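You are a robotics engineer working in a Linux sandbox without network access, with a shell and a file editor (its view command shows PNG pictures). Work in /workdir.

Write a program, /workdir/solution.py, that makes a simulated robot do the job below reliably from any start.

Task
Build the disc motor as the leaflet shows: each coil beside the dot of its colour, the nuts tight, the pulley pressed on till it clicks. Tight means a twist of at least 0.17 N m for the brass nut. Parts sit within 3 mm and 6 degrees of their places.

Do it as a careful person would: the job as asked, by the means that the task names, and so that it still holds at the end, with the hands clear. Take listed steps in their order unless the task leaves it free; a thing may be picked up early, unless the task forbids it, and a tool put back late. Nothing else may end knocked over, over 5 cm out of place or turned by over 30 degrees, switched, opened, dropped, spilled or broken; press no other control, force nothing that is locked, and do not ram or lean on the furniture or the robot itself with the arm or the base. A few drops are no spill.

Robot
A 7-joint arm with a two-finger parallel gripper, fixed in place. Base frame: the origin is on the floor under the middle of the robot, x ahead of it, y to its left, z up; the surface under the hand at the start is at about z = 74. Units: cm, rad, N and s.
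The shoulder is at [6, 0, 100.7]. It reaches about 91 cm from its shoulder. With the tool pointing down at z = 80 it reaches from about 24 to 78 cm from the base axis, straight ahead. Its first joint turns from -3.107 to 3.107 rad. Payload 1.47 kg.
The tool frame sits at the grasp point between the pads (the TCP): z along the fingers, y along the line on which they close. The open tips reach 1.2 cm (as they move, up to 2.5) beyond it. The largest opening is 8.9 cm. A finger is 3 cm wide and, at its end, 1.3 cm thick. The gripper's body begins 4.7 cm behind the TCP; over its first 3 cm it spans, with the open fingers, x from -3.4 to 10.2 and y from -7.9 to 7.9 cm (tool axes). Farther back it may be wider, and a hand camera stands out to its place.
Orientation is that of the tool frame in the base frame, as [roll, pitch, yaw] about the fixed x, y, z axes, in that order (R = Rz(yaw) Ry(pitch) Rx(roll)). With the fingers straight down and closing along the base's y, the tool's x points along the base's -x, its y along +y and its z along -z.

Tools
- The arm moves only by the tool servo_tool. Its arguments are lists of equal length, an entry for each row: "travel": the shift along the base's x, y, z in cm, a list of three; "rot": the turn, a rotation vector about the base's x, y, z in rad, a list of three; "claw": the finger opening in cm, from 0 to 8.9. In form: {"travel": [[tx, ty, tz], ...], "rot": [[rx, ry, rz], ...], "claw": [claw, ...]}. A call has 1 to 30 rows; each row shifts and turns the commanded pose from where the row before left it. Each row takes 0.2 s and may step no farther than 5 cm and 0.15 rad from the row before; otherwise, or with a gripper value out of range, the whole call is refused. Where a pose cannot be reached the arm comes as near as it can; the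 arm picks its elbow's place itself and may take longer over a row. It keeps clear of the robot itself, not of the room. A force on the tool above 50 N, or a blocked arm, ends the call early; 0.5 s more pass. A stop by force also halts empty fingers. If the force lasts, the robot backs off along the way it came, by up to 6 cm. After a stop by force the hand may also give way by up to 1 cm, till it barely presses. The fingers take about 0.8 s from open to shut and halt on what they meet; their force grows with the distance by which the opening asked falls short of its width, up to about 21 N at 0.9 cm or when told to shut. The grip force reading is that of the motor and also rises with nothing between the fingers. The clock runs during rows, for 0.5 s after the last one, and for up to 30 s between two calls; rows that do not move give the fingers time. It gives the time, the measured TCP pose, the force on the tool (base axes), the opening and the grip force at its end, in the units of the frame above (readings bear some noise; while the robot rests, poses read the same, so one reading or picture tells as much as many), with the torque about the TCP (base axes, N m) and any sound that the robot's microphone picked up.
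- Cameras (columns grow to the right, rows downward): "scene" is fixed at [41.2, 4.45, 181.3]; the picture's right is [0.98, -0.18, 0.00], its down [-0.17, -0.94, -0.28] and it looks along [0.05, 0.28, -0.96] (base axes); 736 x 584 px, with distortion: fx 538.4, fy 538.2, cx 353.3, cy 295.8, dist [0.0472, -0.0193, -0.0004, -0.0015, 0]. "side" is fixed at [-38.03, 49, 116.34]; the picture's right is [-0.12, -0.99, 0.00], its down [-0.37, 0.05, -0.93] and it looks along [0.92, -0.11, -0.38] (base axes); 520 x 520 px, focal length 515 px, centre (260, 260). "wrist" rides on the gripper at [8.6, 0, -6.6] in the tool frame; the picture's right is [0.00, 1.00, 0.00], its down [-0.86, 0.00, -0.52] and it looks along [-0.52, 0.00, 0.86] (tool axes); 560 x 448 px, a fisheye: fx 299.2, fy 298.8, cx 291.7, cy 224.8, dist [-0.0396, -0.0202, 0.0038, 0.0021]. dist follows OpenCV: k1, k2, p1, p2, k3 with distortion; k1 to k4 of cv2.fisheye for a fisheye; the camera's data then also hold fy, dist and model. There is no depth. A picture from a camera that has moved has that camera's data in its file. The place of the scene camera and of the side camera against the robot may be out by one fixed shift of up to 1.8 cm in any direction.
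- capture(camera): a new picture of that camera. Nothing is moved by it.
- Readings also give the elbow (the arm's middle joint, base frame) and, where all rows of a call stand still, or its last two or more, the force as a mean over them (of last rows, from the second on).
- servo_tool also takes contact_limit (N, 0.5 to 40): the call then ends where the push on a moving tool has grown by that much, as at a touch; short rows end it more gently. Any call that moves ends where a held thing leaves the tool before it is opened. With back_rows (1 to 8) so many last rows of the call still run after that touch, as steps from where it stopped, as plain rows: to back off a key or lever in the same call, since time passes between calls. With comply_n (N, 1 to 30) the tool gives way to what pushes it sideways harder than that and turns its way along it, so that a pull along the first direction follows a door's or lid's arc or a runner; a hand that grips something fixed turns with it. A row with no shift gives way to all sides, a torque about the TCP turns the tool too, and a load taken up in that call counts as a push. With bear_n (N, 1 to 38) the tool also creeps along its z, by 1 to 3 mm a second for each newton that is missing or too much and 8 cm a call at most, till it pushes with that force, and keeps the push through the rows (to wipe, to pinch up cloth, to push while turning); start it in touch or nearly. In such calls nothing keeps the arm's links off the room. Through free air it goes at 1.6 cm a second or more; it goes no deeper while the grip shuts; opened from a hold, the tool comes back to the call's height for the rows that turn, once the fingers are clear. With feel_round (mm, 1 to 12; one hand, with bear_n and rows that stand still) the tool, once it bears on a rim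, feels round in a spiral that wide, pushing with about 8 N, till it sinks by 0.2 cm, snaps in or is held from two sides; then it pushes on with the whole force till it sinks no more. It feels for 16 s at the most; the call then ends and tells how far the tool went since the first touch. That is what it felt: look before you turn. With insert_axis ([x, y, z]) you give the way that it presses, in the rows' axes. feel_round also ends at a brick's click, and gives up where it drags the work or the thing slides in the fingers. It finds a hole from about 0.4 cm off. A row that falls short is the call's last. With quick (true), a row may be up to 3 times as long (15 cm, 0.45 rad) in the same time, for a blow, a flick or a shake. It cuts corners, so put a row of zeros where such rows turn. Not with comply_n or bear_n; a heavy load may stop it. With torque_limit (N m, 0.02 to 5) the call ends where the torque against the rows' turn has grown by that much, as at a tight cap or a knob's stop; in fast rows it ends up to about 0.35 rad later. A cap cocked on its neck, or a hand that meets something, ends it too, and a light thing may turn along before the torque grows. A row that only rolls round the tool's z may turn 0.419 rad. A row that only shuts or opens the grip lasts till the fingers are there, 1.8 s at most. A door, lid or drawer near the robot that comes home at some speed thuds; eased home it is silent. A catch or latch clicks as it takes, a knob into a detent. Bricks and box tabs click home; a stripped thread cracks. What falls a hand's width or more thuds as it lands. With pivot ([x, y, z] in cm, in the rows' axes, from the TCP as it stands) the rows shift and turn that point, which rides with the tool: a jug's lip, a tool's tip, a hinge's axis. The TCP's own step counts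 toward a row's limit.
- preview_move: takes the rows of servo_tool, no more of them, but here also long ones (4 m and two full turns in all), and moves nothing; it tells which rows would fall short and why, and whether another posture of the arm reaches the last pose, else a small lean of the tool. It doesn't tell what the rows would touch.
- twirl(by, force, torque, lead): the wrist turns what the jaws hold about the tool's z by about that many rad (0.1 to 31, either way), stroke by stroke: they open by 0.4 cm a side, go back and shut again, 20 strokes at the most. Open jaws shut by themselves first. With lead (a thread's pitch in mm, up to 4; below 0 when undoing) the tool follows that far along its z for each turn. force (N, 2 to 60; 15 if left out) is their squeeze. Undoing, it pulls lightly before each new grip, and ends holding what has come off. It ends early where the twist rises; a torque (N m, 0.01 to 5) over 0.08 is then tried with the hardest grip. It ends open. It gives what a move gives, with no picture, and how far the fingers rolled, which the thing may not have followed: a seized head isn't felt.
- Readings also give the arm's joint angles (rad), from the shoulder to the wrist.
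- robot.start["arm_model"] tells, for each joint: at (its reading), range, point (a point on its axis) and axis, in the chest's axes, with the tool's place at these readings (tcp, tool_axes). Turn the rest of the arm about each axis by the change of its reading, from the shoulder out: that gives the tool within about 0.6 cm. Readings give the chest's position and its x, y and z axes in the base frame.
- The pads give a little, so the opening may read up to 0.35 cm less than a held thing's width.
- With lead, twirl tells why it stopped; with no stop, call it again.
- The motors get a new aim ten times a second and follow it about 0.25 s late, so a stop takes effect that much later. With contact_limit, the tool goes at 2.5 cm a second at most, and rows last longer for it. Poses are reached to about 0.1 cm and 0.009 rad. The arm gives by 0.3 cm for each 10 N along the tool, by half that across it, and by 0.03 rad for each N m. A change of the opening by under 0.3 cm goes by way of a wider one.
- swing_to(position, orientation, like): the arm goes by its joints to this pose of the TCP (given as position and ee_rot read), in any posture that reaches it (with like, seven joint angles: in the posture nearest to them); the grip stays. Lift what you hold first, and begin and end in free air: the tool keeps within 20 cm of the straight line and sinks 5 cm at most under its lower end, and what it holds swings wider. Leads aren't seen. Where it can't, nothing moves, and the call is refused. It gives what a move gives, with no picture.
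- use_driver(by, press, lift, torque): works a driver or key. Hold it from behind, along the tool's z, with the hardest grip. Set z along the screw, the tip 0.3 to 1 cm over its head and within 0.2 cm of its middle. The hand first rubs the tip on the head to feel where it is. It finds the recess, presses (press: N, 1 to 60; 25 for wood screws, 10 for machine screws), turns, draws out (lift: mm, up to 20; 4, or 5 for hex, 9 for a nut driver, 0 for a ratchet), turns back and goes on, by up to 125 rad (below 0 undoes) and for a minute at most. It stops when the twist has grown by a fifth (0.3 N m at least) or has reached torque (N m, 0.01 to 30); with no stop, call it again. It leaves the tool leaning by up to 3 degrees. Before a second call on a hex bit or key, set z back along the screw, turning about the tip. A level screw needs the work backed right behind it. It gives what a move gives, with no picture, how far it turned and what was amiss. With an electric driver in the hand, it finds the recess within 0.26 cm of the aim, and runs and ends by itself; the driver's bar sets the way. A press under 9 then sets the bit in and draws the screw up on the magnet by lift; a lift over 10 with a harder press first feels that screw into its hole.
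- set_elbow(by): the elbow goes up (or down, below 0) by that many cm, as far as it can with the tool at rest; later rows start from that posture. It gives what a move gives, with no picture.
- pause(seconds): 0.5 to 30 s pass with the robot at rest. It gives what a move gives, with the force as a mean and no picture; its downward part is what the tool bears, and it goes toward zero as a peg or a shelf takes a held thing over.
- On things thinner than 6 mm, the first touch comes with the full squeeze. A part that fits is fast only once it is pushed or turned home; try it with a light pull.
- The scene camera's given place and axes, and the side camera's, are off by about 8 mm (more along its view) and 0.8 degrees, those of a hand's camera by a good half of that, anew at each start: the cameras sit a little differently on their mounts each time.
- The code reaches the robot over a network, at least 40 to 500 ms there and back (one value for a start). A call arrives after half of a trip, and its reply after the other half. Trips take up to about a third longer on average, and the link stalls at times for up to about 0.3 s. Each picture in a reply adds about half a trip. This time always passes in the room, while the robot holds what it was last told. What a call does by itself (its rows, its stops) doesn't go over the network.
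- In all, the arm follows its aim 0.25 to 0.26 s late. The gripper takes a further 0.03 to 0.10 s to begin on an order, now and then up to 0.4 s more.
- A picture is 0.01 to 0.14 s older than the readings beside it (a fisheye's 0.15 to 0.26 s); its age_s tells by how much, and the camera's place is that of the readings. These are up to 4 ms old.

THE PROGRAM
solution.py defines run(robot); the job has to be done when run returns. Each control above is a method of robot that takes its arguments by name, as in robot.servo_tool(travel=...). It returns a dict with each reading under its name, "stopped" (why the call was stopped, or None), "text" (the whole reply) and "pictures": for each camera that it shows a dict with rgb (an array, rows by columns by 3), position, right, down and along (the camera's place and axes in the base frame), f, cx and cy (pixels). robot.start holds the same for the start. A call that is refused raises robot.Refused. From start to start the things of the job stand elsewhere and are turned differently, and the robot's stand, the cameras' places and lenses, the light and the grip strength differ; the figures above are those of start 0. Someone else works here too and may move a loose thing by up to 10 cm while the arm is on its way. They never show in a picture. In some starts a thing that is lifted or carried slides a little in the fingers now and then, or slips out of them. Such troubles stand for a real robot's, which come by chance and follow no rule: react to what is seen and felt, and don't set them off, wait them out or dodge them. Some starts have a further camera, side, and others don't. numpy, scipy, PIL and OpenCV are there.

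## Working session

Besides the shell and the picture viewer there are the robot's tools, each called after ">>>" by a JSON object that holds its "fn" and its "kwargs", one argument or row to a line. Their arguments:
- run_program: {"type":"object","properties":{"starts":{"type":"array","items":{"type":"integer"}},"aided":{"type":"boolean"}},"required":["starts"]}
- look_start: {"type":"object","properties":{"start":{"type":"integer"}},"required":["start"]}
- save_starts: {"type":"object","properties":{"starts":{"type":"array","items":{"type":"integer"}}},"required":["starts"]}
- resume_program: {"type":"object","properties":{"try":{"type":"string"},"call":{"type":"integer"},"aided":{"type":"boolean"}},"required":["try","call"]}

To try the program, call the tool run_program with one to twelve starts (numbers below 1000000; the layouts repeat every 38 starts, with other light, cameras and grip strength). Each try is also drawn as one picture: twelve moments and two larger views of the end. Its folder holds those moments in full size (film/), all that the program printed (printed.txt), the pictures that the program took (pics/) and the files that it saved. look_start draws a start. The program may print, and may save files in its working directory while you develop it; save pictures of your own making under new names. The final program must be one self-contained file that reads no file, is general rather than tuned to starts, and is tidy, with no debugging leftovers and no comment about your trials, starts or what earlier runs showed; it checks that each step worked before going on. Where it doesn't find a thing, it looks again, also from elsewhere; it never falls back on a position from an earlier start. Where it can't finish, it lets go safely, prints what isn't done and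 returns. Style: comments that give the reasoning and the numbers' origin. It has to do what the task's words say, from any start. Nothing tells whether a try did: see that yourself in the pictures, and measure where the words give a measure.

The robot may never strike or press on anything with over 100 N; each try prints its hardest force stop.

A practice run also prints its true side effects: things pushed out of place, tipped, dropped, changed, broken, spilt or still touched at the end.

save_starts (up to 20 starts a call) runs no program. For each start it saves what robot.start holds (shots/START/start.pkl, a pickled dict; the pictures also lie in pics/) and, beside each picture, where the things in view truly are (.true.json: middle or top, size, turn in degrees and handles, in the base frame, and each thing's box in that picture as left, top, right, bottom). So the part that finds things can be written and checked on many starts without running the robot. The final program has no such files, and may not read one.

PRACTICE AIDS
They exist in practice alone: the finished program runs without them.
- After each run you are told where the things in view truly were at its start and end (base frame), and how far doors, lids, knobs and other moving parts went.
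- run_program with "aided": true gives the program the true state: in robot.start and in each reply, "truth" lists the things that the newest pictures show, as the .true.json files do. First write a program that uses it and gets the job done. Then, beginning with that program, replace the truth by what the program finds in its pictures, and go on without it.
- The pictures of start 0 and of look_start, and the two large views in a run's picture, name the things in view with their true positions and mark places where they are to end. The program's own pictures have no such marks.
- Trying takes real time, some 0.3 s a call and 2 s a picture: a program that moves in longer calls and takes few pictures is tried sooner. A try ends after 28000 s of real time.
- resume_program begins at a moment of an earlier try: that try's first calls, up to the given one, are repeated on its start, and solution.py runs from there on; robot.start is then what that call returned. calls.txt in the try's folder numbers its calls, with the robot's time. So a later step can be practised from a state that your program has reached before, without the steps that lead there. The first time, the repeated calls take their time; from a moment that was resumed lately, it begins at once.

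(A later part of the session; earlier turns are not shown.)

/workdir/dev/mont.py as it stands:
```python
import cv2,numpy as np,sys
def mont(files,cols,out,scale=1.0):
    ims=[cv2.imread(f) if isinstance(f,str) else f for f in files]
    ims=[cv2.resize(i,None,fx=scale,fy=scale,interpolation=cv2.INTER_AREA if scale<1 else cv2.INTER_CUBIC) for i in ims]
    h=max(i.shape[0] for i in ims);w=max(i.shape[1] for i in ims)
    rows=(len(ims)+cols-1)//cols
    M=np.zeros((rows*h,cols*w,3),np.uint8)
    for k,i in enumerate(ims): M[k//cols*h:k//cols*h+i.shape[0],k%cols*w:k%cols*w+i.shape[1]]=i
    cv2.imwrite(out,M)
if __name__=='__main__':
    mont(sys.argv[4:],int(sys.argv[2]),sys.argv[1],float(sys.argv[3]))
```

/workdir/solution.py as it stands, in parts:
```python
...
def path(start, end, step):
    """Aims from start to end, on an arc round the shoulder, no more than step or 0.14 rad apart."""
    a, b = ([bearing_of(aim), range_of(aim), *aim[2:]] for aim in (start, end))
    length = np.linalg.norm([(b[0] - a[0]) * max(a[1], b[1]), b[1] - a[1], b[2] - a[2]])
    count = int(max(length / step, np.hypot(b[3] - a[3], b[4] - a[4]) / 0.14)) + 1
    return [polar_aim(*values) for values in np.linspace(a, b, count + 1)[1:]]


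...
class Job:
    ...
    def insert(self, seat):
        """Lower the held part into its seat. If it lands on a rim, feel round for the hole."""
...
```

View /workdir/v/a.png

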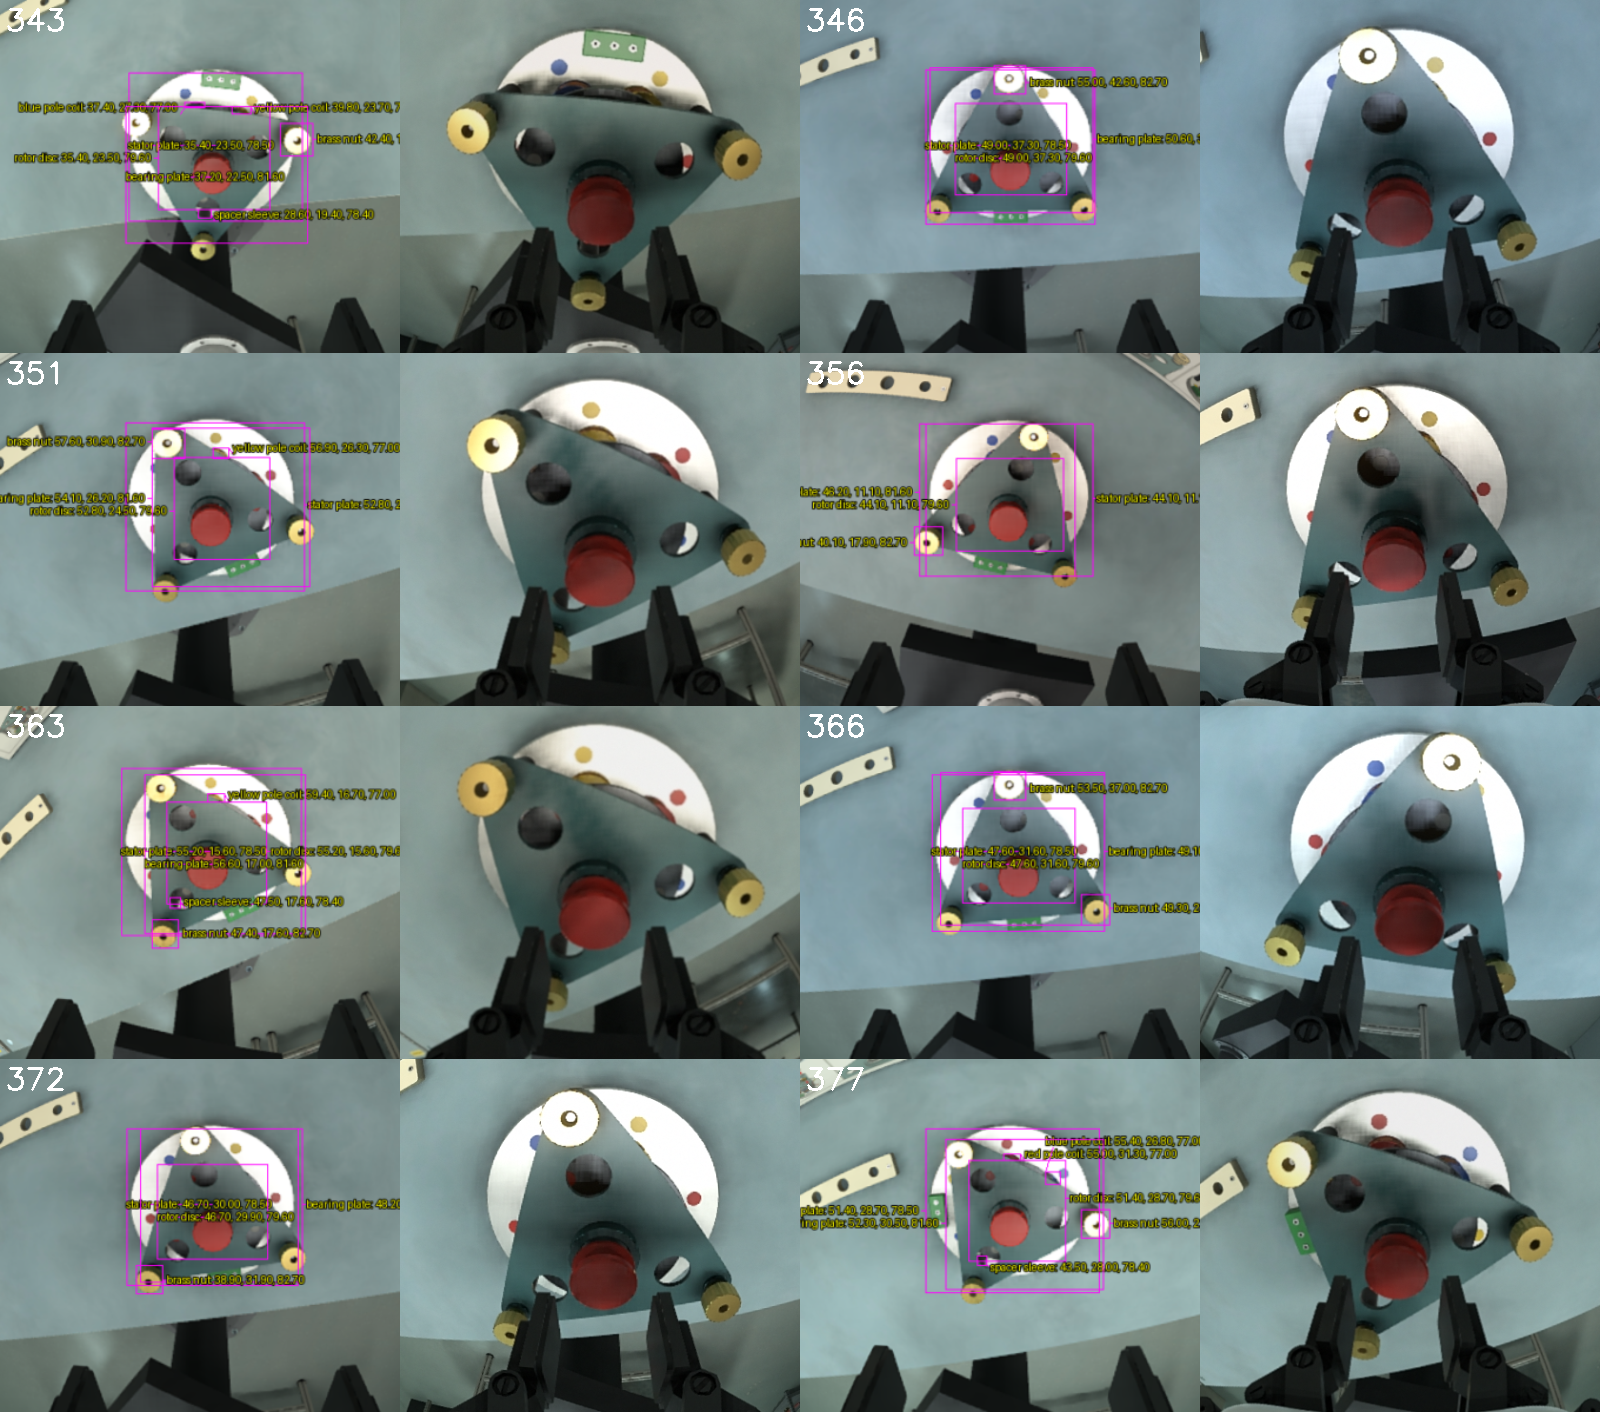

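View /workdir/v/b.png

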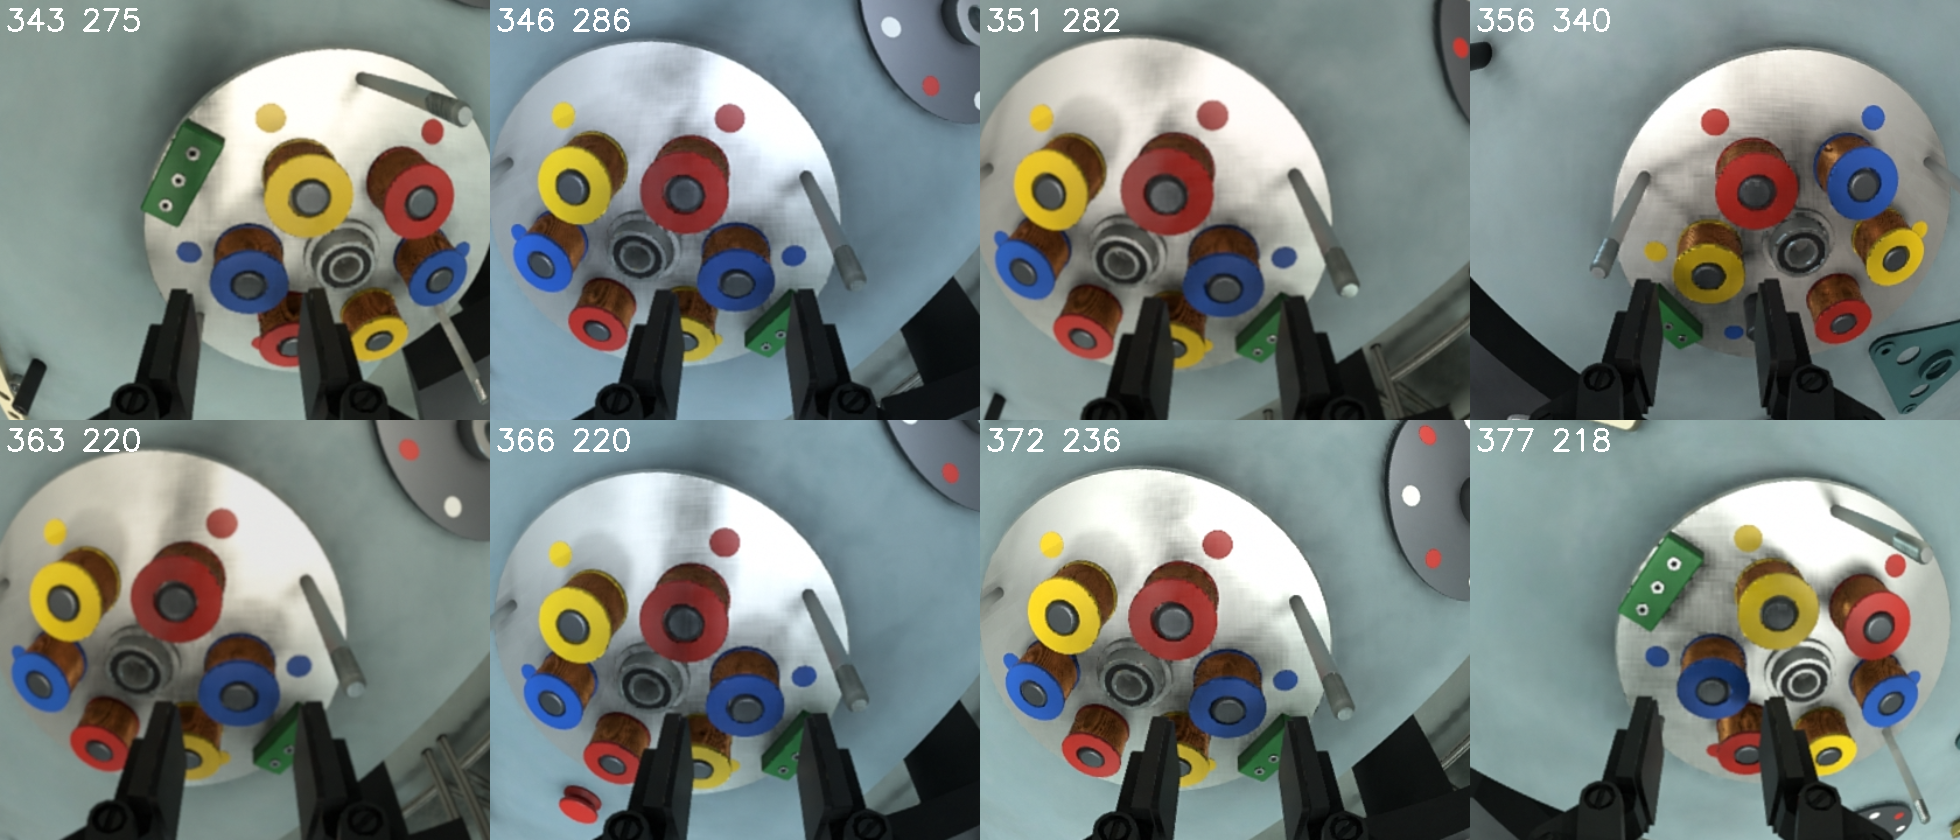

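View /workdir/v/c.png

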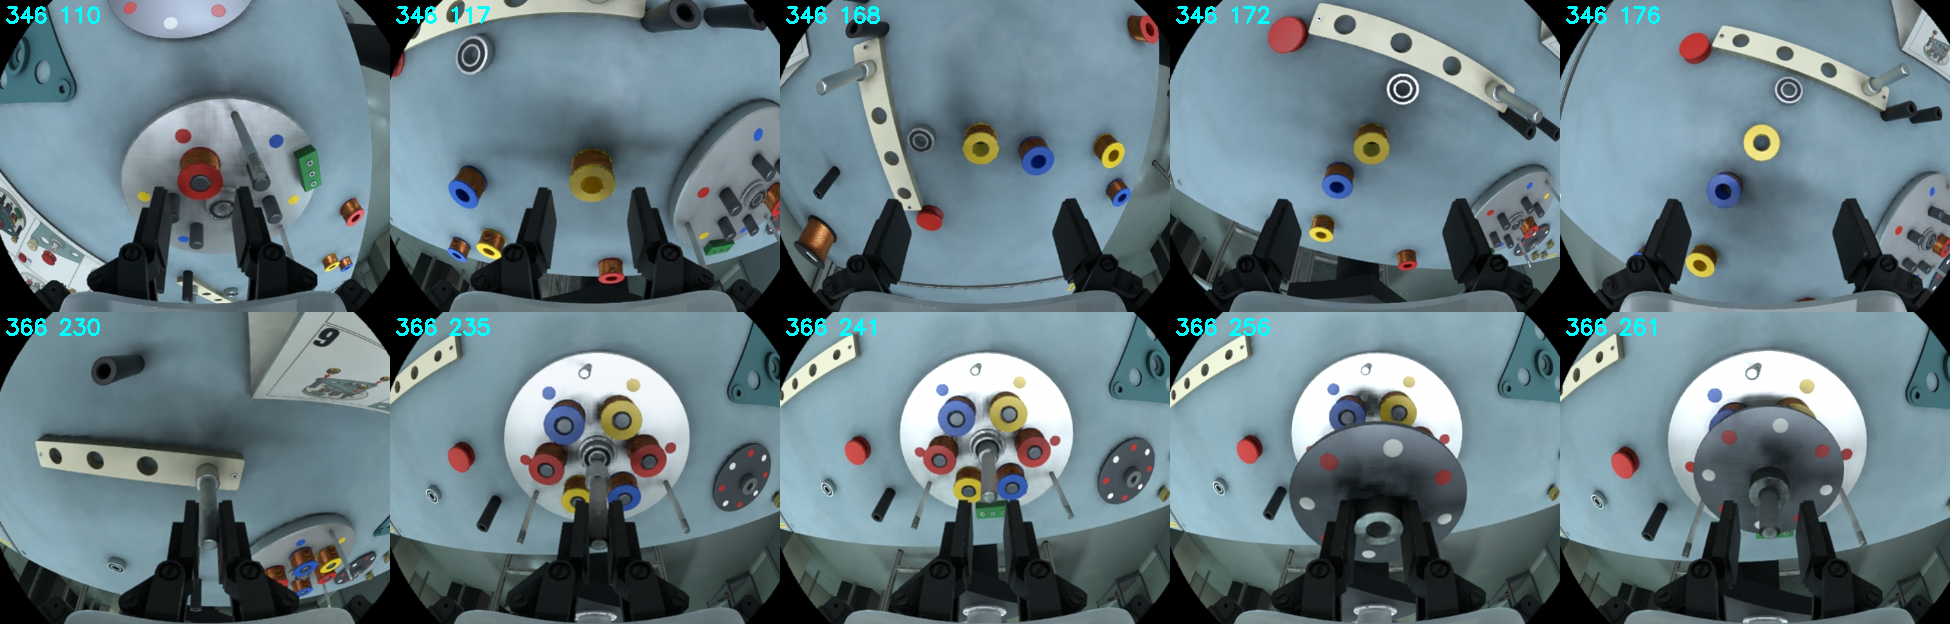

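```bash
cd /workdir && python3 - <<'E'
import sys,glob,cv2
sys.path.insert(0,'dev')
from mont import mont
F=sorted(glob.glob('runs/030_start366/pics/*_wrist.png'),key=lambda p:int(p.split('/')[-1].split('_')[0]))
ims=[]
for f in F:
    n=int(f.split('/')[-1][:3])
    if 272<n<352:
        im=cv2.resize(cv2.imread(f),(330,264));cv2.putText(im,str(n),(5,22),0,0.7,(255,255,0),2);ims.append(im)
mont(ims,5,'v/c.png')
E
grep -n -i -E "\b(start [0-9]|trial|earlier run|run [0-9]|debug|DBG|TODO|truth|open\(|pickle|import os)" solution.py; grep -n "print(" solution.py; tail -22 solution.py
```

```text
1954:                print(f'{seat.name}: {str(trouble)[:70]}')
1967:            print(f'At the end: {trouble}')
1969:    print('Not done: ' + ', '.join(left) if left else 'The motor is built.')
                    surveyed, attempts = True, 0
                if not any(seat.done for seat in self.seats):
                    self.bring_stator_within_reach()
                self.fit_part(seat)
            # A search that comes up empty ends in a ValueError, and calls for another look too.
            except (Trouble, self.arm.robot.Refused, ValueError) as trouble:
                print(f'{seat.name}: {str(trouble)[:70]}')
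                troubles[seat] += 1
                if surveyed:
                    self.last_seen, surveyed = self.arm.hand[:3, 3], False


def run(robot):
    job = Job(robot)
    job.build()
    for step in (job.let_go, job.withdraw):
        try:
            step()
        except (Trouble, robot.Refused, ValueError) as trouble:
            print(f'At the end: {trouble}')
    left = [seat.name for seat in job.seats if not seat.done]
    print('Not done: ' + ', '.join(left) if left else 'The motor is built.')
```

View /workdir/v/c.png

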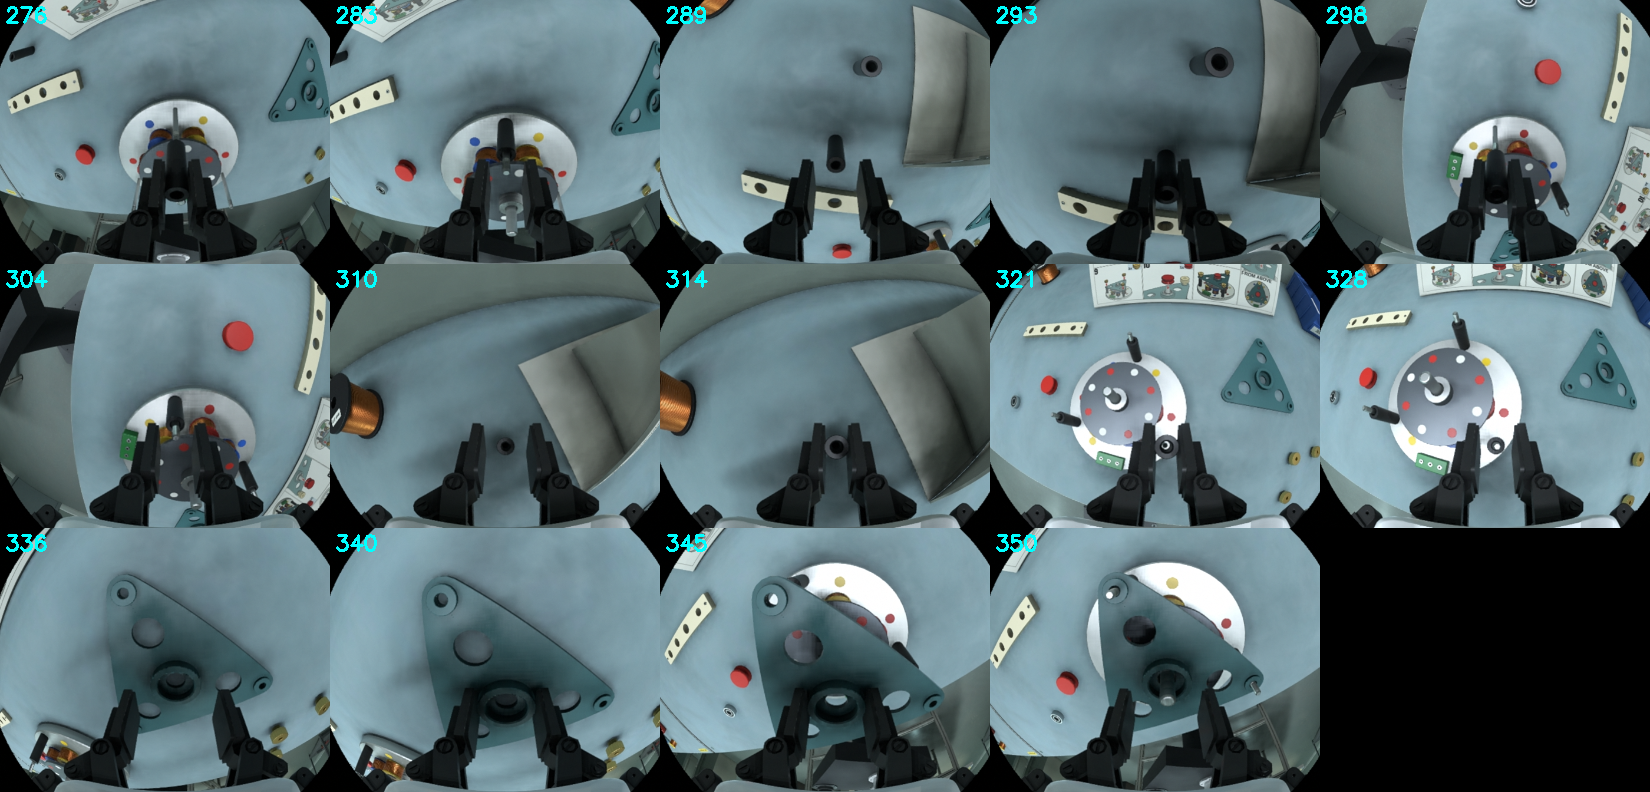

